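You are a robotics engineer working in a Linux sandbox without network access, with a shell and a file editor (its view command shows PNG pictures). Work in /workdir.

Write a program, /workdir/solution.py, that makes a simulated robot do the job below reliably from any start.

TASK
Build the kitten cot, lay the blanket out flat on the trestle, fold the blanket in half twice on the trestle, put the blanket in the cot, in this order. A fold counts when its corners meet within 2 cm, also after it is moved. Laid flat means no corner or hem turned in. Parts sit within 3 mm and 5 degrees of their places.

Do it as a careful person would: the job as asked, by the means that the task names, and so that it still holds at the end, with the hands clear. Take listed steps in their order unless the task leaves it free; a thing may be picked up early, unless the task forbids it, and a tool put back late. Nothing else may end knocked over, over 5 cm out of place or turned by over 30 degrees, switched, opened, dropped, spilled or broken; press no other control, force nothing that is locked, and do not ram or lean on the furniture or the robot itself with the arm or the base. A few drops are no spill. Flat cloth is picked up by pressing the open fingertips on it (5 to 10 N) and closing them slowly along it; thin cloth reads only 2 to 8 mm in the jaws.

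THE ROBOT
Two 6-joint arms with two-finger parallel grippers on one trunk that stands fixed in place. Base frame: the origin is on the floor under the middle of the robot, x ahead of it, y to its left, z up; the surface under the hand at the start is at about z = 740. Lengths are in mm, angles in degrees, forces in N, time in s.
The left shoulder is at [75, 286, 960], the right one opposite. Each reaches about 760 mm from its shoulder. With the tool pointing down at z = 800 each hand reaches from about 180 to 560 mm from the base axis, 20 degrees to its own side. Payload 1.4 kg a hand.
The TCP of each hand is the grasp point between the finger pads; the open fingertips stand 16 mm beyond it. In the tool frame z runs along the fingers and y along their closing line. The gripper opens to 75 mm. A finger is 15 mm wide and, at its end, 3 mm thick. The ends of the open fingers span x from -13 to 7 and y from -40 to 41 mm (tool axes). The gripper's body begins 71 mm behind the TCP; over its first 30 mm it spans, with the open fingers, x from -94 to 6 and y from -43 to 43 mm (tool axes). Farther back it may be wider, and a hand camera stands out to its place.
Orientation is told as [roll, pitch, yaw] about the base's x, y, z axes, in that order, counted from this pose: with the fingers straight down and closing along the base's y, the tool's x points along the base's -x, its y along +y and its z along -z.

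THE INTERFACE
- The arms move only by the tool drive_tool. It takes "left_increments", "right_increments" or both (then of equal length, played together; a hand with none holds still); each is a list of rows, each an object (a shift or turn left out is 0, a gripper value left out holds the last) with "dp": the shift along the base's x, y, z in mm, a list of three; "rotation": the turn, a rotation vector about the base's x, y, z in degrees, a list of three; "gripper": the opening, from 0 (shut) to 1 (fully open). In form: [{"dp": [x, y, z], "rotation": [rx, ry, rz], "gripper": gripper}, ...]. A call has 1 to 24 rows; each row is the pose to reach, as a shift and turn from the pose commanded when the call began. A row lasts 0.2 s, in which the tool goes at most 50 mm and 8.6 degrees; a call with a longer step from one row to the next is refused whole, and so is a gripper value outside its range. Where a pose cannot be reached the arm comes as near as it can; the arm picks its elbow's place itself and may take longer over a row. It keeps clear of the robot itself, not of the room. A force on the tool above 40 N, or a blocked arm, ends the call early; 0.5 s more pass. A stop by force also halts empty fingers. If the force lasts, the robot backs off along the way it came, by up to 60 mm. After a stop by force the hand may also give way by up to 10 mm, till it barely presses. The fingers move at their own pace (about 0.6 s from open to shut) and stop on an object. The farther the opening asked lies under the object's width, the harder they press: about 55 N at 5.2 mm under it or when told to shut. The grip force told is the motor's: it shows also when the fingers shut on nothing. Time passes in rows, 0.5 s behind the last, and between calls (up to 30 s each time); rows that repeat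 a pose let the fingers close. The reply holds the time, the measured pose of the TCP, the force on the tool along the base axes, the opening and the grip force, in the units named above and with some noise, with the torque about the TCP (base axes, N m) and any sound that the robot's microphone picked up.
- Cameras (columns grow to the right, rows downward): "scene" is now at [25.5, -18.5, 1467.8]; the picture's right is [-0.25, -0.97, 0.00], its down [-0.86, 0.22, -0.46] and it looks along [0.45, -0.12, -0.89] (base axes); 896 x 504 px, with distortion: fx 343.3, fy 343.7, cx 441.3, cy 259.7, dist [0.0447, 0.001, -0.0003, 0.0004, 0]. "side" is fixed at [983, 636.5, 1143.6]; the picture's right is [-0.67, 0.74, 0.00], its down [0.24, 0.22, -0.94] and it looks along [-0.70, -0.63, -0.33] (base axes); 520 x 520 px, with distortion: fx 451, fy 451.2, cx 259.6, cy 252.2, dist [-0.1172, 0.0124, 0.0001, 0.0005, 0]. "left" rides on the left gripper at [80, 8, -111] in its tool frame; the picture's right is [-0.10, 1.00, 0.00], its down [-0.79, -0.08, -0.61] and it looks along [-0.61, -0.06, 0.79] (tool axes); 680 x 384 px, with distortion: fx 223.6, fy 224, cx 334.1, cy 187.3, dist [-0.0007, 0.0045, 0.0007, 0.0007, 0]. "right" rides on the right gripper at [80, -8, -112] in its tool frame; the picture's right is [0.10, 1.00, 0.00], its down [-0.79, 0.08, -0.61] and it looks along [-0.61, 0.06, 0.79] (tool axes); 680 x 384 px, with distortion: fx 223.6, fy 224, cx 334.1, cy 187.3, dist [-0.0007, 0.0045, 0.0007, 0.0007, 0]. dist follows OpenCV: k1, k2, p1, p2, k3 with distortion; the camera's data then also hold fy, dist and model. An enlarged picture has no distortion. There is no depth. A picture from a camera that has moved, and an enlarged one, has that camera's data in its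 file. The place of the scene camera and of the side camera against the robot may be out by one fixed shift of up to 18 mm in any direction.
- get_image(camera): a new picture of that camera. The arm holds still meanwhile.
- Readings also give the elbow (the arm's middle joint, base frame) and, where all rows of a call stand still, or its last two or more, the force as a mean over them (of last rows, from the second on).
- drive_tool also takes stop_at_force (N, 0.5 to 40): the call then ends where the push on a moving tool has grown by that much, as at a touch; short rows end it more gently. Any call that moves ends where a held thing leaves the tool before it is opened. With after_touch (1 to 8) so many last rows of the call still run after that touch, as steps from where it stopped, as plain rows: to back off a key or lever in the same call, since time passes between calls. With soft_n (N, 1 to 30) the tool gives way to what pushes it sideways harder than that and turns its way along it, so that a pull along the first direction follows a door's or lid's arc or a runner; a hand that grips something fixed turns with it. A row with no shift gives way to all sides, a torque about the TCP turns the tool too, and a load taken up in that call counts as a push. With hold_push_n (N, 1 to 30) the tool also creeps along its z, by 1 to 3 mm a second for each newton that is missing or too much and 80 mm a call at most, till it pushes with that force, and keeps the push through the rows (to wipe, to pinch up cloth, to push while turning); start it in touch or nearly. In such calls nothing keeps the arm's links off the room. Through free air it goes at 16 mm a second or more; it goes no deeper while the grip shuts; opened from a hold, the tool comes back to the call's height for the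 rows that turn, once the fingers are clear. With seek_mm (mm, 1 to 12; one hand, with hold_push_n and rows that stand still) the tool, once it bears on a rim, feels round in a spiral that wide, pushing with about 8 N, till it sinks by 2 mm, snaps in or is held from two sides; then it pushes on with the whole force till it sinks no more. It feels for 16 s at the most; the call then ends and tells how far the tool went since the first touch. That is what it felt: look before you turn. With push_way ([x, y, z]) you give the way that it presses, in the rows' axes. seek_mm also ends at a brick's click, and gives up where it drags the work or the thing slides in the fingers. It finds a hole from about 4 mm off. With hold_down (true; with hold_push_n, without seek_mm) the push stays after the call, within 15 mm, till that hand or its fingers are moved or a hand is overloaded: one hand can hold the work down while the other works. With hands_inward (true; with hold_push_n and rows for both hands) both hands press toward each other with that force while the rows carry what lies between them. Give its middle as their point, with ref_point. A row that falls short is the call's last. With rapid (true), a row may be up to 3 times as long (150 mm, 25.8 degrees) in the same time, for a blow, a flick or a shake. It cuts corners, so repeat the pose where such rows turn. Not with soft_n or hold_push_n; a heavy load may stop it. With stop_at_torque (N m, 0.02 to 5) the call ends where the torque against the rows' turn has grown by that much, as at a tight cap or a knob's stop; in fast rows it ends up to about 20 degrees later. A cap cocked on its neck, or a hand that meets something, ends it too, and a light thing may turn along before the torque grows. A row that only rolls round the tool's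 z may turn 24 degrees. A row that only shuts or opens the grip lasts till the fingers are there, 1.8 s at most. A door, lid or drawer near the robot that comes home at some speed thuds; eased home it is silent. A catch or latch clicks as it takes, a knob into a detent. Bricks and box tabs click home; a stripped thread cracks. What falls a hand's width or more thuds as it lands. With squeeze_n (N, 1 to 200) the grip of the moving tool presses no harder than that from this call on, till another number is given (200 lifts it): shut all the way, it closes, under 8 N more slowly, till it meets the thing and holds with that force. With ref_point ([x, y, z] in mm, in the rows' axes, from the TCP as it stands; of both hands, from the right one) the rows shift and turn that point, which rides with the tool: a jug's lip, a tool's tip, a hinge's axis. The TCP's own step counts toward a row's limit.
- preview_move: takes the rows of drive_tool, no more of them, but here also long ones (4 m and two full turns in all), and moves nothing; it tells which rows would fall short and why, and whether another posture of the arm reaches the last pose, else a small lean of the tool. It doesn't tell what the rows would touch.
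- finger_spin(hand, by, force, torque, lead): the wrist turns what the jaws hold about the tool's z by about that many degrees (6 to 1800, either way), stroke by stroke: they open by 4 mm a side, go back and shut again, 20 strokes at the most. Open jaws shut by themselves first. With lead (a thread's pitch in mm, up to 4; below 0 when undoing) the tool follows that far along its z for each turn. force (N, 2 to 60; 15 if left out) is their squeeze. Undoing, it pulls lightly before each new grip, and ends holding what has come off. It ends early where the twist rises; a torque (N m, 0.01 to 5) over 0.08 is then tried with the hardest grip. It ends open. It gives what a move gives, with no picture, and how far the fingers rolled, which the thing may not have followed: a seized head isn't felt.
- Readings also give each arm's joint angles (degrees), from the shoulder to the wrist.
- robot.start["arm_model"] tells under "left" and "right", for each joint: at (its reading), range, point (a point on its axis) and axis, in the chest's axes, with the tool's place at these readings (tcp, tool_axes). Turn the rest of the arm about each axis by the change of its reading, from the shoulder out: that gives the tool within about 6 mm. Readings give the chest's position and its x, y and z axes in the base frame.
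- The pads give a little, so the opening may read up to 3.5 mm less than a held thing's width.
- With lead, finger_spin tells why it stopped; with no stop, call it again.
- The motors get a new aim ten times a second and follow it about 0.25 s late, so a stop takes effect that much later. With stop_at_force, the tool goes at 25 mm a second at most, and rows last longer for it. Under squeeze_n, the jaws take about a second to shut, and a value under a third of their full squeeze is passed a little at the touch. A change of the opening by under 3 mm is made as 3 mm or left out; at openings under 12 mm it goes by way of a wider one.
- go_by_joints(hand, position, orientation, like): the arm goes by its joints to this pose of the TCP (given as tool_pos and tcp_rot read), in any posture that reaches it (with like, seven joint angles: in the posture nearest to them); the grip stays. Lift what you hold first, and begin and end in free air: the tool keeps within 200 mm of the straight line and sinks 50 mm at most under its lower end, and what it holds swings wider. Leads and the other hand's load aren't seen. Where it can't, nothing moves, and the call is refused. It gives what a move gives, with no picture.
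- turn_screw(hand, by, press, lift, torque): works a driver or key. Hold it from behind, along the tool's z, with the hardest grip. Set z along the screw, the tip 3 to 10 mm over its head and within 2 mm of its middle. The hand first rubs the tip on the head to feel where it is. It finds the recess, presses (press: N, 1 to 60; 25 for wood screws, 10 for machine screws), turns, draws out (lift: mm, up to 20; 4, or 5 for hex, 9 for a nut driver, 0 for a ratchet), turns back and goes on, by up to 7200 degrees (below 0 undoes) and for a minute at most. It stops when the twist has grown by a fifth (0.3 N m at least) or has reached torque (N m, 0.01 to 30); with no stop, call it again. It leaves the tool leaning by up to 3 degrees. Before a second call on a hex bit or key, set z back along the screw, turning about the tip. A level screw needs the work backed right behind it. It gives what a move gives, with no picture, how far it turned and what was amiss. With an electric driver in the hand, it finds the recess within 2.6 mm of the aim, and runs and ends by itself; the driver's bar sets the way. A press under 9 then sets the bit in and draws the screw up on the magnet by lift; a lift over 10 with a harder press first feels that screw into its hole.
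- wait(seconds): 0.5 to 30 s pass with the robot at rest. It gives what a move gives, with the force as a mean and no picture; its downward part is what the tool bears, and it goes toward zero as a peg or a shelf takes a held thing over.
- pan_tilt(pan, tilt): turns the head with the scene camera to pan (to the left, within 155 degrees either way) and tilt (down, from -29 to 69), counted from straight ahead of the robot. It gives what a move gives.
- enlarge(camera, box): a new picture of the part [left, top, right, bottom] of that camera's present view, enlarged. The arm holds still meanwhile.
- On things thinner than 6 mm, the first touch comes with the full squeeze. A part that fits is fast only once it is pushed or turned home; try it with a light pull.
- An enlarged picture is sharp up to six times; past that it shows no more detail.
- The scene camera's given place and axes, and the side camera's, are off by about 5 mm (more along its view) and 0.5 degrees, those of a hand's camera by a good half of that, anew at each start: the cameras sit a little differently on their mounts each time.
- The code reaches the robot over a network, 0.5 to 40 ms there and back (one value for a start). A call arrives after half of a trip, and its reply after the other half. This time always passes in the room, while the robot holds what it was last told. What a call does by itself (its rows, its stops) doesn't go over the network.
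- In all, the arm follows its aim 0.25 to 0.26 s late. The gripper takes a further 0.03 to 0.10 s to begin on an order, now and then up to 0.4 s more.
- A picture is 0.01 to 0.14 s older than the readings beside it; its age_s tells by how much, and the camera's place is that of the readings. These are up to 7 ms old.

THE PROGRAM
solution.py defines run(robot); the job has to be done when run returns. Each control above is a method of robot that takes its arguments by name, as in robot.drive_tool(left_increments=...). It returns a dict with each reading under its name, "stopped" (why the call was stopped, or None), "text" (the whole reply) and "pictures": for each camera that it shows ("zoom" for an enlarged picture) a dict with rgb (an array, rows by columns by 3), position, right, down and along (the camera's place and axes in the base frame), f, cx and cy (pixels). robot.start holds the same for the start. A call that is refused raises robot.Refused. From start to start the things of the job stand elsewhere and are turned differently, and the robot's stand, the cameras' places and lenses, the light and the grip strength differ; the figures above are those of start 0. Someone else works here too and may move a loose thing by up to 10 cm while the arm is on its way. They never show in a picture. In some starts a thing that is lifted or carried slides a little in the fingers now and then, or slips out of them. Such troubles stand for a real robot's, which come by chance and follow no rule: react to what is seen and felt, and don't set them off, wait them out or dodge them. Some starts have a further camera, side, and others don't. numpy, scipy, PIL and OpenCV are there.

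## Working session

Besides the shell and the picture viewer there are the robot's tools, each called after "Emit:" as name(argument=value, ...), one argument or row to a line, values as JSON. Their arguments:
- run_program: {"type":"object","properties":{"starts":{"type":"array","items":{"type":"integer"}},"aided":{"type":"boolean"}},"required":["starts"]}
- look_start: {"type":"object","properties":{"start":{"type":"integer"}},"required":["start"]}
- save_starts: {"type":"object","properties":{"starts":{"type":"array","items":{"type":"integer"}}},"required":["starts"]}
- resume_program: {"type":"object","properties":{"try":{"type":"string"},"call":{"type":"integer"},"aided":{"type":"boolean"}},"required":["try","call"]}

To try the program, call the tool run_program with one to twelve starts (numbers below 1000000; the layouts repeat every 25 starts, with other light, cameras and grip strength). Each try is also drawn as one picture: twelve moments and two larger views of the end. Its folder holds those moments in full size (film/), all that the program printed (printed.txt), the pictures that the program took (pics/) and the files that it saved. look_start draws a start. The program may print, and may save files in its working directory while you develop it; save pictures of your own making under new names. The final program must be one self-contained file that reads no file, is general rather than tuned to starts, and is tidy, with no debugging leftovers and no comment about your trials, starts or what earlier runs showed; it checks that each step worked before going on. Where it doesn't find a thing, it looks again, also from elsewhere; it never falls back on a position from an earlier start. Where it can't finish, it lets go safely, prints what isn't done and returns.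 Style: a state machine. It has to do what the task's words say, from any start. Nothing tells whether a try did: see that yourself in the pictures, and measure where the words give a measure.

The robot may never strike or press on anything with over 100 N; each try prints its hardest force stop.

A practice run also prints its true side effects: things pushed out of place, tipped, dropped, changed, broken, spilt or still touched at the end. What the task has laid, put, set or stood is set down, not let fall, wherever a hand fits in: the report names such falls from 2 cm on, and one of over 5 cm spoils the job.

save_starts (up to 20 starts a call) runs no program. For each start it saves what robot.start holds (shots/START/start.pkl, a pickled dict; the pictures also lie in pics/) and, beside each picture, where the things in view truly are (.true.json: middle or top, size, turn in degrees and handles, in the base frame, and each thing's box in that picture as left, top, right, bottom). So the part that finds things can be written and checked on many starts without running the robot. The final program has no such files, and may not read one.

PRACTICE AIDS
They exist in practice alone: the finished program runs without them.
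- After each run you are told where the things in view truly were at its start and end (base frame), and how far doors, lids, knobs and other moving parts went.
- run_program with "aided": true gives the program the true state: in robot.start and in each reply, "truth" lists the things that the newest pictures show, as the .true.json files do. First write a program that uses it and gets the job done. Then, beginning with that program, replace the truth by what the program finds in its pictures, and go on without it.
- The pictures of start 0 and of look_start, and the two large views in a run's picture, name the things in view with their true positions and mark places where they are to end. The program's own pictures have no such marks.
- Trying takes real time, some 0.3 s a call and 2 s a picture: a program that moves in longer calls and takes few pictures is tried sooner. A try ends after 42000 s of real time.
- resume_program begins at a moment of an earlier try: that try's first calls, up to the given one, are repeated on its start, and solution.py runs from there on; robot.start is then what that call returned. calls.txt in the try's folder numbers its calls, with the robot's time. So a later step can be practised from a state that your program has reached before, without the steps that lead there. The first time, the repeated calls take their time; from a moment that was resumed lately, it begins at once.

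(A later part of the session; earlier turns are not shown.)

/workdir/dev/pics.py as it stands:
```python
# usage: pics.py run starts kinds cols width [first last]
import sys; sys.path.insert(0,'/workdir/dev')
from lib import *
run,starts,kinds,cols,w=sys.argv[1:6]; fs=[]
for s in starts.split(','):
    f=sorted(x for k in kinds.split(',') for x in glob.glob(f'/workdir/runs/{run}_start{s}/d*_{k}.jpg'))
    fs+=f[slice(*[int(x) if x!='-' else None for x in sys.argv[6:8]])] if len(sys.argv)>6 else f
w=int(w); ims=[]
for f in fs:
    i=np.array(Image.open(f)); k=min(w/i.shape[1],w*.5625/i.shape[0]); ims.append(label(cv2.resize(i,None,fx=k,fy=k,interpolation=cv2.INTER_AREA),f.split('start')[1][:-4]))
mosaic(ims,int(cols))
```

View /tmp/m.png

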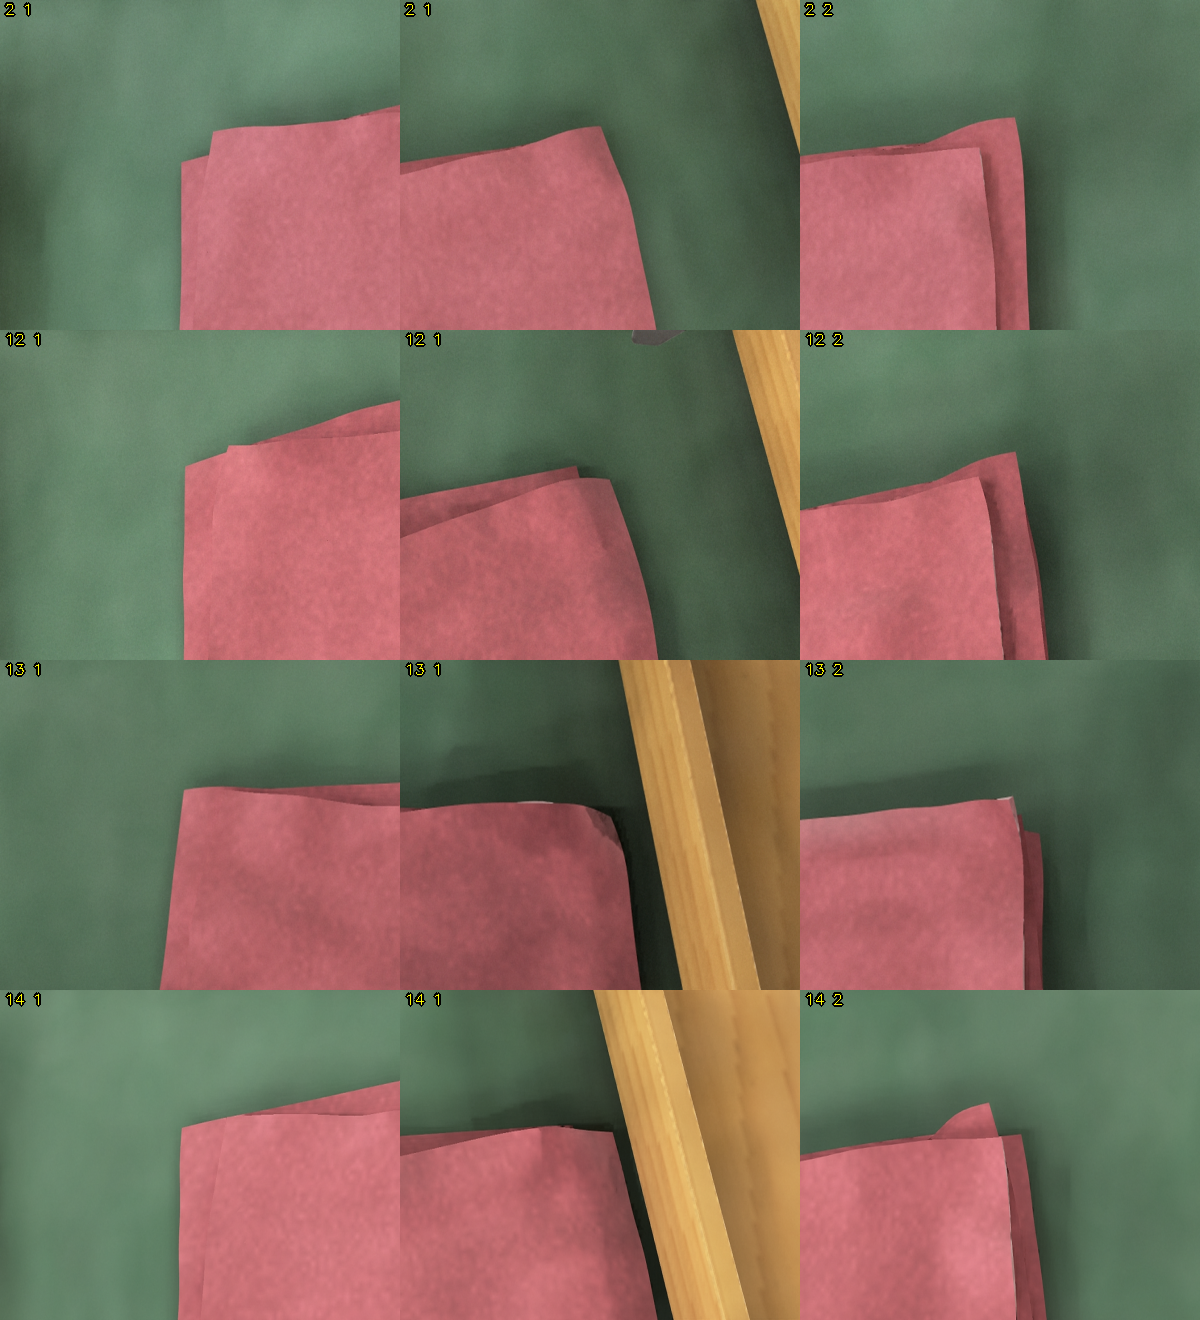

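```bash
cd /workdir && for s in 1 2 7 9 10 11 12 13 14 15 16; do grep -A6 "STATE TUCK_IN" runs/083_start$s/log.txt | grep -E "pressed|pinched|taken" | sed -E 's/array//g; s/ +/ /g; s/, /,/g; s/^\[[^]]*\]//; s/CORNER \[\[[^]]*\]\] //; s/,\(\[[-0-9., ]*\]\)\)/)/g; s/d0.*jpg//' | tr '\n' ' ' | sed "s/^/$s /" | cut -c1-520; echo; done; grep -h "out of reach, app" runs/083_start*/log.txt | cut -c1-220; grep -h " bed " runs/083_*/log.txt; python3 dev/pics.py 083 1,2,9,10,15,16 taken 2 760
```

```text
1  pressed [(([1. ,2.2,2.3])),(([-3.7,-0.4,-6.2]))]   pinched [('l',8.3),('r',9.6)] CORNER [[4,20,7],[2,24,13],[2,4,36],[-1,22,36]]   taken 0.00 [[0,0,109],[4,-2,114],[8,1,138],[-8,12,139]] max 19 span 189.92 185.38 [8.3,9.6]  

2  pressed [(([ 1. ,-0.7,2.6])),(([-1.5,1.2,-2. ]))]   pinched [('l',7.9),('r',11.7)] CORNER [[-7,27,11],[-6,29,17],[-7,0,41],[-13,24,36]]   taken 0.00 [[0,0,114],[0,-2,120],[2,5,139],[-18,19,144]] max 27 span 185.24 185.58 [7.6,11.7]  

7  pressed [(([0.4,1.3,0.1])),(([-3.7,0.6,-3.4]))]   pinched [('l',6.5),('r',11.0)] CORNER [[4,23,7],[-2,16,20],[-2,0,37],[4,28,35]]  

9  pressed [(([-0.3,-1.6,2.4])),(([-2. ,0.7,-4.3]))]   pinched [('l',7.5),('r',9.0)] CORNER [[1,21,2],[1,21,15],[0,12,34],[0,26,37]]   taken 0.00 [[0,0,104],[1,-1,117],[6,-5,139],[-4,6,137]] max 14 span 171.90 171.51 [7.5,9.0]  

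10  pressed [(([ 0.1,0.1,-0.5])),(([-0.9,0.2,-2.9]))]   pinched [('l',7.8),('r',9.9)] CORNER [[3,19,-4],[-7,4,26],[-8,26,12],[-15,24,24]]   taken 0.00 [[0,0,97],[17,3,112],[21,7,124],[2,15,130]] max 22 span 189.37 186.68 [7.8,9.9]  

11  pressed [(([0. ,0. ,1.6])),(([-2.3,0.4,-3.5]))]   pinched [('l',8.0),('r',7.2)] CORNER [[3,7,0],[2,11,9],[-1,2,24],[0,18,26]]   pressed [(([-0.7,1.5,-3. ])),(([-2. ,1.5,-0.1]))]   pinched [('l',2.4),('r',10.6)] CORNER [[2,25,-3],[-11,33,12],[11,30,24]]  

12  pressed [(([-1.3,0.2,0.2])),(([-1.1,1.4,-1.7]))]   pinched [('l',6.8),('r',10.4)] CORNER [[-2,33,8],[-1,11,32],[4,30,21],[2,30,28]]  

13  pressed [(([0.7,1.2,0.1])),(([-3.2,1.5,-5.7]))]   pinched [('l',6.8),('r',8.7)] CORNER [[10,23,3],[6,28,21],[10,23,26],[1,17,38]]  

14  pressed [(([-0.1,0.1,0.8])),(([-0.6,2.2,-0.3]))]   pinched [('l',6.8),('r',10.4)] CORNER [[7,25,9],[-6,28,8],[-10,24,20],[-2,12,32]]  

15  pressed [(([ 1.4,-0.1,0.2])),(([-0.9,2.2,-1.7]))]   pinched [('l',8.8),('r',8.5)] CORNER [[0,37,2],[0,4,37],[-1,38,12],[-6,28,38]]   taken 0.00 [[0,0,104],[3,2,117],[2,10,142],[-19,23,143]] max 30 span 180.64 185.69 [8.5,8.5]  

16  pressed [(([-1.6,-0. ,0.5])),(([-0.8,1.4,2.9]))]   pinched [('l',9.0),('r',10.3)] CORNER [[-4,12,24],[-1,32,11],[-1,33,18],[0,37,-37]]   taken 0.37 [[0,0,3],[-72,-60,109],[-70,-62,115],[-83,-48,126]] max 95 span 178.21 182.24 [8.9,10.2]  

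   # 47 drive_tool 103.8 ["right hand out of reach, approached as far as the arm can: row 1 (row 1: the arm can't take that pose from this posture; short by 0.0 mm and 4.0 degrees)"]
   # 328 drive_tool 711.9 ['left hand out of reach, approached as far as the arm can: row 6 (row 6: the arm would meet the other arm; short by 11.0 mm and 1.0 degrees)']
   # 106 drive_tool 216.2 ['right hand out of reach, approached as far as the arm can: row 10 (row 10: the arm would meet the other arm; short by 4.0 mm and 0.0 degrees)']
   # 136 drive_tool 294.0 ['right hand out of reach, approached as far as the arm can: row 7 (row 7: the arm would meet the other arm; short by 22.0 mm and 2.0 degrees)']
   # 138 drive_tool 296.3 ['right hand out of reach, approached as far as the arm can: row 2 (row 2: the arm would meet the other arm; short by 12.0 mm and 3.0 degrees)']
   # 241 drive_tool 512.7 ['right hand out of reach, approached as far as the arm can: row 1 (row 1: the arm would meet the other arm; short by 5.0 mm and 0.0 degrees)']
   # 331 drive_tool 734.4 ["left hand out of reach, approached as far as the arm can: row 1 (row 1: the arm can't take that pose from this posture; short by 0.0 mm and 4.0 degrees)"]
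[163 t=327.4 r=1658] bed [-131. -122.   48.] [114.1  97.   48. ] 0.84 
[164 t=339.8 r=1919] bed [-130.1 -116.8   48. ] [122.  94.  48.] 0.86 
[249 t=510.7 r=2696] bed [-130.8 -117.    47.9] [111.7 110.7  47.9] 0.82 
[206 t=425.0 r=2252] bed [-131.2 -112.1   48. ] [116.6 107.1  48. ] 0.71 
[156 t=322.8 r=1723] bed [-130.7 -113.7   47.9] [126.4  94.9  47.9] 0.85 
[381 t=812.3 r=4449] bed [-130.7 -118.9   47.9] [112.7 100.5  47.9] 0.86 
```

View /tmp/m.png

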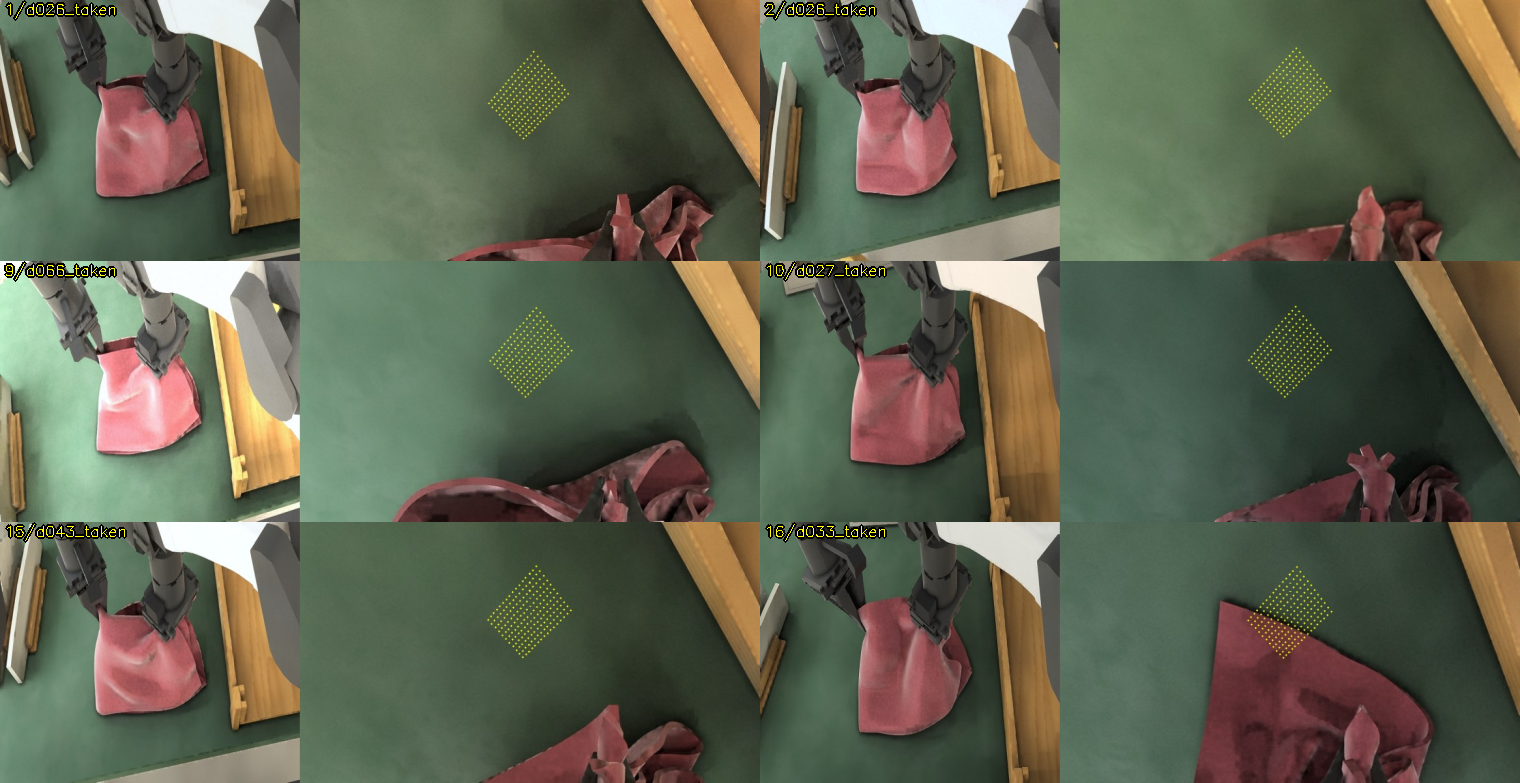

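```bash
cd /workdir; wc -l src/*.py; cat src/a_base.py src/b_shapes.py
```

```text
   207 src/a_base.py
   222 src/b_shapes.py
    81 src/c_room.py
   251 src/d_rig.py
   458 src/e_survey.py
   115 src/f_reach.py
   486 src/g_build.py
   368 src/h_cloth.py
   224 src/i_fold.py
   216 src/j_job.py
  2628 total
"""Builds the kitten cot, spreads the blanket, folds it twice and lays it in the cot."""
import contextlib
import enum
import itertools

import cv2
import numpy as np
from scipy import ndimage, optimize
from scipy.spatial.transform import Rotation

HANDS = ("left", "right")
SIDE = {"left": 1.0, "right": -1.0}
OTHER = {"left": "right", "right": "left"}
EX, EY, EZ = np.eye(3)
TABLE_Z = 740.0


# ---------------------------------------------------------------- geometry

def unit(v):
    v = np.asarray(v, float)
    return v / np.maximum(np.linalg.norm(v, axis=-1, keepdims=True), 1e-12)


def norm(v):
    return np.linalg.norm(v, axis=-1)


def turn(axis, degrees=1.0):
    return Rotation.from_rotvec(np.radians(degrees) * np.asarray(axis, float)).as_matrix()


def turn_vector(rotation):
    return np.degrees(Rotation.from_matrix(rotation).as_rotvec())


def frame(rotation=np.eye(3), origin=(0, 0, 0)):
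    pose = np.zeros(np.broadcast_shapes(np.shape(rotation)[:-2], np.shape(origin)[:-1]) + (4, 4))
    pose[..., :3, :3], pose[..., :3, 3], pose[..., 3, 3] = rotation, origin, 1.0
    return pose


def shift(x, y=None, z=None):
    return frame(origin=x if y is None else (x, y, z))


def inverse(pose):
    return frame(pose[:3, :3].T, -pose[:3, :3].T @ pose[:3, 3])


def apply(pose, points):
    """Carries points by one pose, or by each pose of a stack."""
    origin = pose[:3, 3] if pose.ndim == 2 else pose[..., None, :3, 3]
    return np.asarray(points, float) @ np.swapaxes(pose[..., :3, :3], -1, -2) + origin


def blend(a, b, share):
    rotation = turn(turn_vector(b[:3, :3] @ a[:3, :3].T), share) @ a[:3, :3]
    return frame(rotation, a[:3, 3] + share * (b[:3, 3] - a[:3, 3]))


def apart(a, b):
    """Distance (mm) and angle (degrees) between two poses."""
    return norm(a[:3, 3] - b[:3, 3]), norm(turn_vector(a[:3, :3] @ b[:3, :3].T))


def heading(v):
    return np.degrees(np.arctan2(v[1], v[0]))


def toward(degrees):
    return np.array([np.cos(np.radians(degrees)), np.sin(np.radians(degrees)), 0.0])


def wrap(degrees):
    return (degrees + 180.0) % 360.0 - 180.0


def at_height(point, z):
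    return np.array([point[0], point[1], z], float)


# ---------------------------------------------------------------- arm kinematics

DOWN = np.diag([-1.0, 1.0, -1.0])
ARM_BASE = {hand: np.array([60.0, 300.0 * SIDE[hand], 960.0]) for hand in HANDS}
SHOULDER, UPPER_ARM, FOREARM, WRIST = 20.0, 264.0, np.hypot(245.0, 60.0), 74.0
FOREARM_KINK = np.degrees(np.arctan2(60.0, 245.0))
WRIST_TO_TCP, TIP = np.array([44.0, 0.0, 166.3]), np.array([0.0, 0.0, 15.5])
JOINT_RANGE = {
    "left": np.array([[-173, 148], [-88, 118], [2, 175], [-88, 88], [-88, 88], [-118, 118.0]]),
    "right": np.array([[-148, 173], [-88, 118], [2, 175], [-88, 88], [-88, 88], [-118, 118.0]]),
}
MOTOR_RANGE = {hand: limits + [(1, -1), (1, -1), (18, -1), (1, -1), (1, -1), (1, -1)]
               for hand, limits in JOINT_RANGE.items()}
MOST_BIAS = np.array([3.0, 4.0, 4.0, 9.0, 9.0, 12.0])


def about(axis, angles):
    """Rotations about one of the three axes, for an array of angles in radians."""
    i, j = (axis + 1) % 3, (axis + 2) % 3
    matrices = np.zeros(np.shape(angles) + (3, 3))
    matrices[..., axis, axis] = 1.0
    matrices[..., i, i] = matrices[..., j, j] = np.cos(angles)
    matrices[..., j, i], matrices[..., i, j] = np.sin(angles), -np.sin(angles)
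    return matrices


def arm_points(hand, joints):
    """Shoulder, elbow and the two wrist joints, and the tool's pose, for one posture or many."""
    swing, shoulder, elbow, wrist, bend, roll = np.moveaxis(np.radians(joints), -1, 0)
    plane = about(2, swing)
    points = [ARM_BASE[hand] + SHOULDER * plane[..., 0]]
    for length, angle in ((UPPER_ARM, shoulder), (FOREARM, shoulder + elbow - np.radians(FOREARM_KINK)),
                          (WRIST, shoulder + elbow + wrist)):
        points.append(points[-1] + length * (plane @ about(1, angle))[..., 2])
    rotation = plane @ about(1, shoulder + elbow + wrist - np.pi) @ about(0, bend) @ about(2, roll) @ DOWN
    return np.stack(points, -2), frame(rotation, points[-1] + rotation @ WRIST_TO_TCP)


def tool_pose(hand, joints):
    return arm_points(hand, joints)[1]


def tip(poses):
    return poses[..., :3, 3] + poses[..., :3, :3] @ TIP


def solve_arm(hand, poses):
    """Joint angles for one tool pose or many, and the slack (degrees) to the nearest limit."""
    rotation = poses[..., :3, :3]
    x, y, z = np.moveaxis(poses[..., :3, 3] - rotation @ WRIST_TO_TCP - ARM_BASE[hand], -1, 0)
    swing = np.arctan2(y, x)
    c, s = np.cos(swing)[..., None], np.sin(swing)[..., None]
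    m = rotation @ DOWN
    ahead, across = c * m[..., 0, :] + s * m[..., 1, :], c * m[..., 1, :] - s * m[..., 0, :]
    pitch = np.arctan2(ahead[..., 2], m[..., 2, 2])
    bend = -np.arcsin(np.clip(across[..., 2], -1, 1))
    roll = np.arctan2(across[..., 0], across[..., 1])
    out, up = np.hypot(x, y) - SHOULDER + WRIST * np.sin(pitch), z + WRIST * np.cos(pitch)
    span = np.hypot(out, up)
    knee = np.arccos(np.clip((span ** 2 - UPPER_ARM ** 2 - FOREARM ** 2) / (2 * UPPER_ARM * FOREARM), -1, 1))
    shoulder = np.arctan2(out, up) - np.arctan2(FOREARM * np.sin(knee), UPPER_ARM + FOREARM * np.cos(knee))
    elbow = knee + np.radians(FOREARM_KINK)
    joints = np.degrees(np.stack([swing, shoulder, elbow, pitch + np.pi - shoulder - elbow, bend, roll], -1))
    limits = JOINT_RANGE[hand]
    slack = np.minimum(joints - limits[:, 0], limits[:, 1] - joints).min(-1)
    return joints, np.minimum(slack, (UPPER_ARM + FOREARM - span) / 2.0)


# ---------------------------------------------------------------- pictures

class Picture:
    """A picture with its camera: maps between pixels and the base frame."""

    def __init__(self, data, gains=(1.0, 1.0, 1.0), correction=np.eye(4)):
        self.rgb = np.asarray(data["rgb"], np.float32) * np.float32(gains)
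        axes = Rotation.from_matrix(np.array([data["right"], data["down"], data["along"]]).T)
        self.pose = correction @ frame(axes.as_matrix(), data["position"])
        self.focal = np.array([data["f"], data.get("fy", data["f"])], float)
        self.middle = np.array([data["cx"], data["cy"]], float)
        self.lens = np.array(data.get("dist", np.zeros(5)), float)
        self.size = np.array(self.rgb.shape[1::-1])
        self.hidden = np.zeros(self.rgb.shape[:2], bool)

    @property
    def eye(self):
        return self.pose[:3, 3]

    def _distort(self, p):
        k1, k2, p1, p2, k3 = self.lens
        x, y = p[..., 0], p[..., 1]
        r2 = x * x + y * y
        gain = 1 + r2 * (k1 + r2 * (k2 + r2 * k3))
        return np.stack([x * gain + 2 * p1 * x * y + p2 * (r2 + 2 * x * x),
                         y * gain + 2 * p2 * x * y + p1 * (r2 + 2 * y * y)], -1)

    def pixels(self, points):
        local = (np.asarray(points, float) - self.eye) @ self.pose[:3, :3]
        flat = local[..., :2] / np.maximum(local[..., 2], 0.2 * norm(local[..., :2]) + 1e-6)[..., None]
        return (self._distort(flat) if self.lens.any() else flat) * self.focal + self.middle

    def rays(self, pixels):
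        seen = flat = (np.asarray(pixels, float) - self.middle) / self.focal
        for _ in range(8 if self.lens.any() else 0):
            flat = flat + 0.9 * (seen - self._distort(flat))
        return unit(np.concatenate([flat, np.ones(flat.shape[:-1] + (1,))], -1) @ self.pose[:3, :3].T)

    def on_level(self, pixels, z):
        rays = self.rays(pixels)
        return self.eye + rays * ((z - self.eye[2]) / np.minimum(rays[..., 2], -1e-3))[..., None]

    def raised(self, points, z):
        """The points at a height that look the same as the given ones."""
        return self.on_level(self.pixels(points), z)

    def shows(self, pixels, margin=0):
        return np.all((pixels >= margin) & (pixels <= self.size - 1 - margin), -1)


def sample(image, pixels):
    """Values of an image at fractional pixels of any shape; zero outside."""
    flat = np.asarray(pixels, np.float32).reshape(-1, 2)
    count = len(flat)
    flat = np.concatenate([flat, np.zeros((1024 - count % 1024, 2), np.float32)]).reshape(-1, 1024, 2)
    values = cv2.remap(image, flat, None, cv2.INTER_LINEAR)
    return values.reshape((-1,) + image.shape[2:])[:count].reshape(np.shape(pixels)[:-1] + image.shape[2:])


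# ---------------------------------------------------------------- rigid shapes and their outlines

def block(xs, ys, zs):
    return np.array(list(itertools.product(xs, ys, zs)), float)


def plate(outline, thickness=9.0):
    return np.array([(x, y, z) for x, z in outline for y in (-thickness / 2, thickness / 2)], float)


def mirrored(outline):
    return list(outline) + [(-x, z) for x, z in outline]


COT_FLOOR, POST_TOP, SLOT_Y, BOARD_HALF = 28.0, 85.0, 172.0, 134.0
COT = [block((-136, 136), (-188, 188), (20, COT_FLOOR))] + [
    part * (sx, sy, 1) for sx in (-1, 1) for sy in (-1, 1) for part in (
        block((136, 147), (0, 157), (12, 59)), block((135.5, 149), (156.5, 188), (0, POST_TOP)),
        block((125.5, 136), (156.5, 166), (COT_FLOOR, POST_TOP)),
        block((125.5, 136), (178, 188), (COT_FLOOR, POST_TOP)))]
COT_BOXES = [block((-136, 136), (-188, 188), (0, COT_FLOOR))] + [
    part * (sx, 1, 1) for sx in (-1, 1) for part in (
        block((136, 147), (-157, 157), (0, 59)), block((125.5, 149), (156.5, 188), (0, POST_TOP)),
        block((125.5, 149), (-188, -156.5), (0, POST_TOP)))]
COT_RIM = np.r_[block((-149, 149), np.linspace(-188, 188, 9), [20]), block(np.linspace(-149, 149, 7), (-188, 188), [20])]
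BOARDS = {
    "headboard": [plate(mirrored([(133, 0), (134, 5), (134, 61), (84.5, 111), (41, 114), (0, 115.5)]))]
    + [plate([(84.5 * s, 111), (75 * s, 149), (41 * s, 114), (60 * s, 100)]) for s in (-1, 1)],
    "footboard": [plate(mirrored([(133, 0), (134, 5), (134, 61), (67, 67.5), (0, 70)]))],
}
PAW = np.array([0.0, 0.0, 72.0])
SEATS = {"headboard": shift(0, SLOT_Y, COT_FLOOR), "footboard": shift(0, -SLOT_Y, COT_FLOOR)}
RACK = block((-80, 80), (-47, 47), (0, 26))
EMPTY_RACK = [block((-80, 80), (-47, 47), (0, 6))] + [block((-75, 75), (y - 4, y + 4), (6, 26)) for y in (-35, -15, 15, 35)]
RACK_SLOT = {"headboard": shift(0, 25, 6), "footboard": shift(0, -25, 6)}
LEAFLET = [np.array([(x, y, z) for x in (-210, 210) for y, z in ((0, 0), (3, 0), (133, 265), (136, 265))], float)]
FOOT_LINE = block(np.linspace(-210, 210, 15), [0], [0])


def gripper_shape(hand, gap):
    """The finger ends and the hand camera, and the parts of the hand that may hide them."""
    inner, side = gap / 2 + 0.3, SIDE[hand]
    levels = ((15.4, -5.6, 2.1), (-12.6, -29.4, 7.5), (-28.6, -43.1, 14.5))
    parts = [np.array([(x, s * y, z) for z, back, thickness in pair for x in (back, 5.9)
                       for y in (inner, inner + thickness)])
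             for s in (-1, 1) for pair in zip(levels, levels[1:])]
    along, right = unit([-0.61, -0.061 * side, 0.79]), unit([-0.1 * side, 0.995, 0])
    parts.append(block(*[(-10.1, 10.1)] * 3) @ [right, np.cross(along, right), along] + (86.5, 8.2 * side, -121.6))
    rest = [block((-96, 6), (s * inner, s * (inner + 18)), (-55, -27)) for s in (-1, 1)]
    rest += [block((-98, 8), (-inner - 24, inner + 24), (-78, -50)), block((-92, -10), (-33, 33), (-230, -70)),
             block((-20, 72), (5 * side - 7, 5 * side + 7), (-128, -112))]
    return parts, rest


def tints(rgb, blur=0.8):
    """Log ratios of red and of blue to green, which shade hardly changes."""
    logs = np.log(cv2.GaussianBlur(rgb.astype(np.float32), (0, 0), blur) + 6.0)
    return logs[..., 0] - logs[..., 1], logs[..., 2] - logs[..., 1]


def wooden(picture):
    red, blue = tints(picture.rgb)
    return np.clip(np.minimum(red, -0.1 - blue + np.maximum(0.3 - red, 0)) / 0.5, -0.5, 0.5)


def colourless(picture):
    red, blue = tints(picture.rgb)
    return -np.clip(np.hypot(red - 0.01, 0.5 * (blue + 0.05)) / 0.24, 0.0, 1.0)


def dark_grey(picture):
    plain, light = colourless(picture), cv2.GaussianBlur(picture.rgb[..., 1], (0, 0), 0.8)
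    level = np.percentile(light[plain >= np.percentile(plain, 85)], 50)
    return np.minimum(plain, -np.clip((light / level - 1.4) / 0.8, 0.0, 1.0))


def looks(picture):
    """Tints and brightness together, for a grey thing before any background."""
    red, blue = tints(picture.rgb)
    return np.dstack([red, 0.7 * blue, 0.6 * np.log(cv2.GaussianBlur(picture.rgb[..., 1], (0, 0), 0.8) + 20)])


def hull_of(picture, points):
    pixels = np.clip(picture.pixels(points), -1e4, 1e4)
    order = cv2.convexHull(pixels.astype(np.float32), returnPoints=False).ravel()
    return order, pixels[order]


def within(hull, pixels, margin=0.0):
    edges = np.roll(hull, -1, 0) - hull
    normals = unit(np.stack([edges[:, 1], -edges[:, 0]], 1))
    return (pixels @ normals.T - (hull * normals).sum(1)).max(1) <= margin


def outline(picture, parts, pose, covers=(), spacing=4.0):
    """Points on the visible silhouette of convex parts: in the shape, in the picture, and normals."""
    hulls = [hull_of(picture, apply(pose, part)) for part in parts]
    points, normals = [np.zeros((0, 3))], [np.zeros((0, 2))]
    for part, (order, hull) in zip(parts, hulls):
        for a, b, edge in zip(part[order], part[np.roll(order, -1)], np.roll(hull, -1, 0) - hull):
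            count = min(int(norm(edge) / spacing), 300)
            points.append(a + np.outer((np.arange(count) + 0.5) / max(count, 1), b - a))
            normals.append(np.tile(unit([edge[1], -edge[0]]), (count, 1)))
    points, normals = np.concatenate(points), np.concatenate(normals)
    pixels = picture.pixels(apply(pose, points))
    keep = picture.shows(pixels, 3) & (sample(picture.hidden.view(np.uint8), pixels) == 0)
    for _, hull in hulls:
        keep &= ~within(hull, pixels + 2.0 * normals)
    for cover in covers:
        keep &= ~within(hull_of(picture, cover)[1], pixels, 3.0)
    return points[keep], pixels[keep], normals[keep]


def contrast(image, pixels, normals, width=1.5):
    """The step in an image from outside an outline to inside; for looks, any step that has grey inside."""
    inside = sample(image, pixels - width * normals)
    step = inside - sample(image, pixels + width * normals)
    if image.ndim == 2:
        return step
    size = norm(ndimage.uniform_filter1d(step, 5, axis=0))
    return size / (size + 0.05) * np.clip(1.6 - norm(inside[..., :2] - (0.02, -0.04)) / 0.2, 0, 1) - 0.15


def best_offset(image, pixels, normals, reach):
    """The shift of an outline in the picture that gives it the most contrast."""
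    step = max(1.0, reach / 14.0)
    grid = np.mgrid[-reach:reach + 1:step, -reach:reach + 1:step].reshape(2, -1).T
    some = slice(None, None, max(1, len(pixels) // 200))
    scores = contrast(cv2.GaussianBlur(image, (0, 0), 0.6 * step), pixels[some, None] + grid,
                      normals[some, None], 1.0 + step).mean(0)
    return grid[np.argmax(scores * (1 - 0.1 * (norm(grid) / reach) ** 2))]


def nearest_edges(image, pixels, normals, reach):
    """Distance along each normal to the best edge, and its strength."""
    steps = np.arange(-np.ceil(reach) - 1, np.ceil(reach) + 2)
    response = contrast(image, pixels[:, None] + steps[:, None] * normals[:, None], normals[:, None])
    best = 1 + np.argmax((response * (1 - 0.4 * (steps / steps[-1]) ** 2))[:, 1:-1], 1)
    before, peak, after = (response[np.arange(len(best)), best + i] for i in (-1, 0, 1))
    fraction = np.clip(0.5 * (after - before) / np.maximum(2 * peak - before - after, 1e-3), -1, 1)
    return steps[best] + fraction, peak


def fit_shape(views, pose, reaches, loose, covers=(), swelling=0.01):
    """Refines a shape's pose on its outline in views of (picture, image, parts).

    reaches (mm) say how far off it may be in each round, loose its spread in degrees and mm (own axes),
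    swelling by how many pixels blur may widen it. Gives the pose and the share of the outline that lies on an edge.
    """
    centre = np.concatenate(views[0][2]).mean(0)
    spread = np.concatenate([np.broadcast_to(s, 3) for s in loose] + [np.full(len(views), swelling)])

    def moved(change):
        return pose @ frame(turn(change[:3]), centre + change[3:6]) @ shift(-centre)

    change, support = np.zeros(len(spread)), 0.0
    for stage, share in enumerate((0.5, 0.35, 0.2, 0.1, 0.05, 0.0)):
        matches = []
        for index, (picture, image, parts) in enumerate(views):
            points, pixels, normals = outline(picture, parts, moved(change), covers)
            if len(points) < 10:
                continue
            span = reaches[0] * picture.focal[0] / norm(apply(pose, centre) - picture.eye)
            if stage == 0:
                pixels = pixels + best_offset(image, pixels, normals, span)
            offsets, strength = nearest_edges(image, pixels, normals, 2.0 + share * span)
            weights = np.clip((strength - 0.1) / 0.3, 0, 1) * picture.shows(pixels, 3)
            matches.append((index, picture, points, pixels + offsets[:, None] * normals, normals, weights))
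        if not matches:
            return pose, 0.0

        def misses(trial):
            placed = moved(trial)
            return np.concatenate([((picture.pixels(apply(placed, points)) - goals) * normals).sum(1) + trial[6 + index]
                                   for index, picture, points, goals, normals, _ in matches])

        weights = np.concatenate([match[-1] for match in matches])
        for softness in (8.0, 4.0, 2.0, 1.0, 1.0) if stage else (100.0, 16.0, 8.0, 4.0, 2.0):
            miss = misses(change)
            slopes = np.stack([(misses(change + 0.01 * step) - miss) / 0.01 for step in np.eye(len(change))], 1)
            weighted = slopes.T * (0.2 * weights / (1 + (miss / softness) ** 2))
            change -= np.linalg.solve(weighted @ slopes + np.diag(spread ** -2.0),
                                      weighted @ miss + change / spread ** 2)
        support = np.mean((weights > 0.3) & (np.abs(misses(change)) < 1.5))
    if reaches[1:]:
        return fit_shape(views, moved(change), reaches[1:], loose, covers, swelling)
    return moved(change), support


def fill(picture, solids, scale=1.0):
    """The pixels that convex solids take up."""
    mask = np.zeros((picture.size[::-1] * scale).astype(int), np.uint8)
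    for solid in solids:
        cv2.fillConvexPoly(mask, (hull_of(picture, solid)[1] * scale * 8).astype(np.int32), 1, shift=3)
    return mask.view(bool)


def search_shape(picture, parts, evidence, places, yaws):
    """The standing pose in which a shape covers the most evidence, and the mean evidence there."""
    rng = np.random.default_rng(0)
    sizes = np.array([np.prod(np.sort(np.ptp(part, axis=0))[1:]) for part in parts])
    inner = np.array([rng.dirichlet(np.full(len(parts[i]), 0.15)) @ parts[i]
                      for i in rng.choice(len(parts), 50, p=sizes / sizes.sum())])
    soft = cv2.GaussianBlur(evidence, (0, 0), 1.5)
    scores = np.array([sample(soft, picture.pixels(places[:, None] + inner @ turn(EZ, yaw).T)).mean(1)
                       for yaw in yaws])

    def placed(guess):
        return frame(turn(EZ, guess[2] / 2), at_height(guess, TABLE_Z))

    def covered(guess):
        return evidence[fill(picture, [apply(placed(guess), part) for part in parts])]

    rows, columns = np.unravel_index(np.argsort(-scores, axis=None)[:300], scores.shape)
    guesses = sorted((np.r_[places[j, :2], 2 * yaws[i]] for i, j in zip(rows, columns)),
                     key=lambda guess: -covered(guess).sum())
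    best = min((optimize.minimize(lambda guess: -covered(guess).sum(), guess, method="Nelder-Mead", options={
        "initial_simplex": guess + np.r_[np.zeros((1, 3)), 15 * np.eye(3)], "xatol": 0.5, "fatol": 5, "maxfev": 150})
        for guess in guesses[:12:3]), key=lambda result: result.fun).x
    return placed(best), covered(best).sum() / max(len(covered(best)), 1)
```

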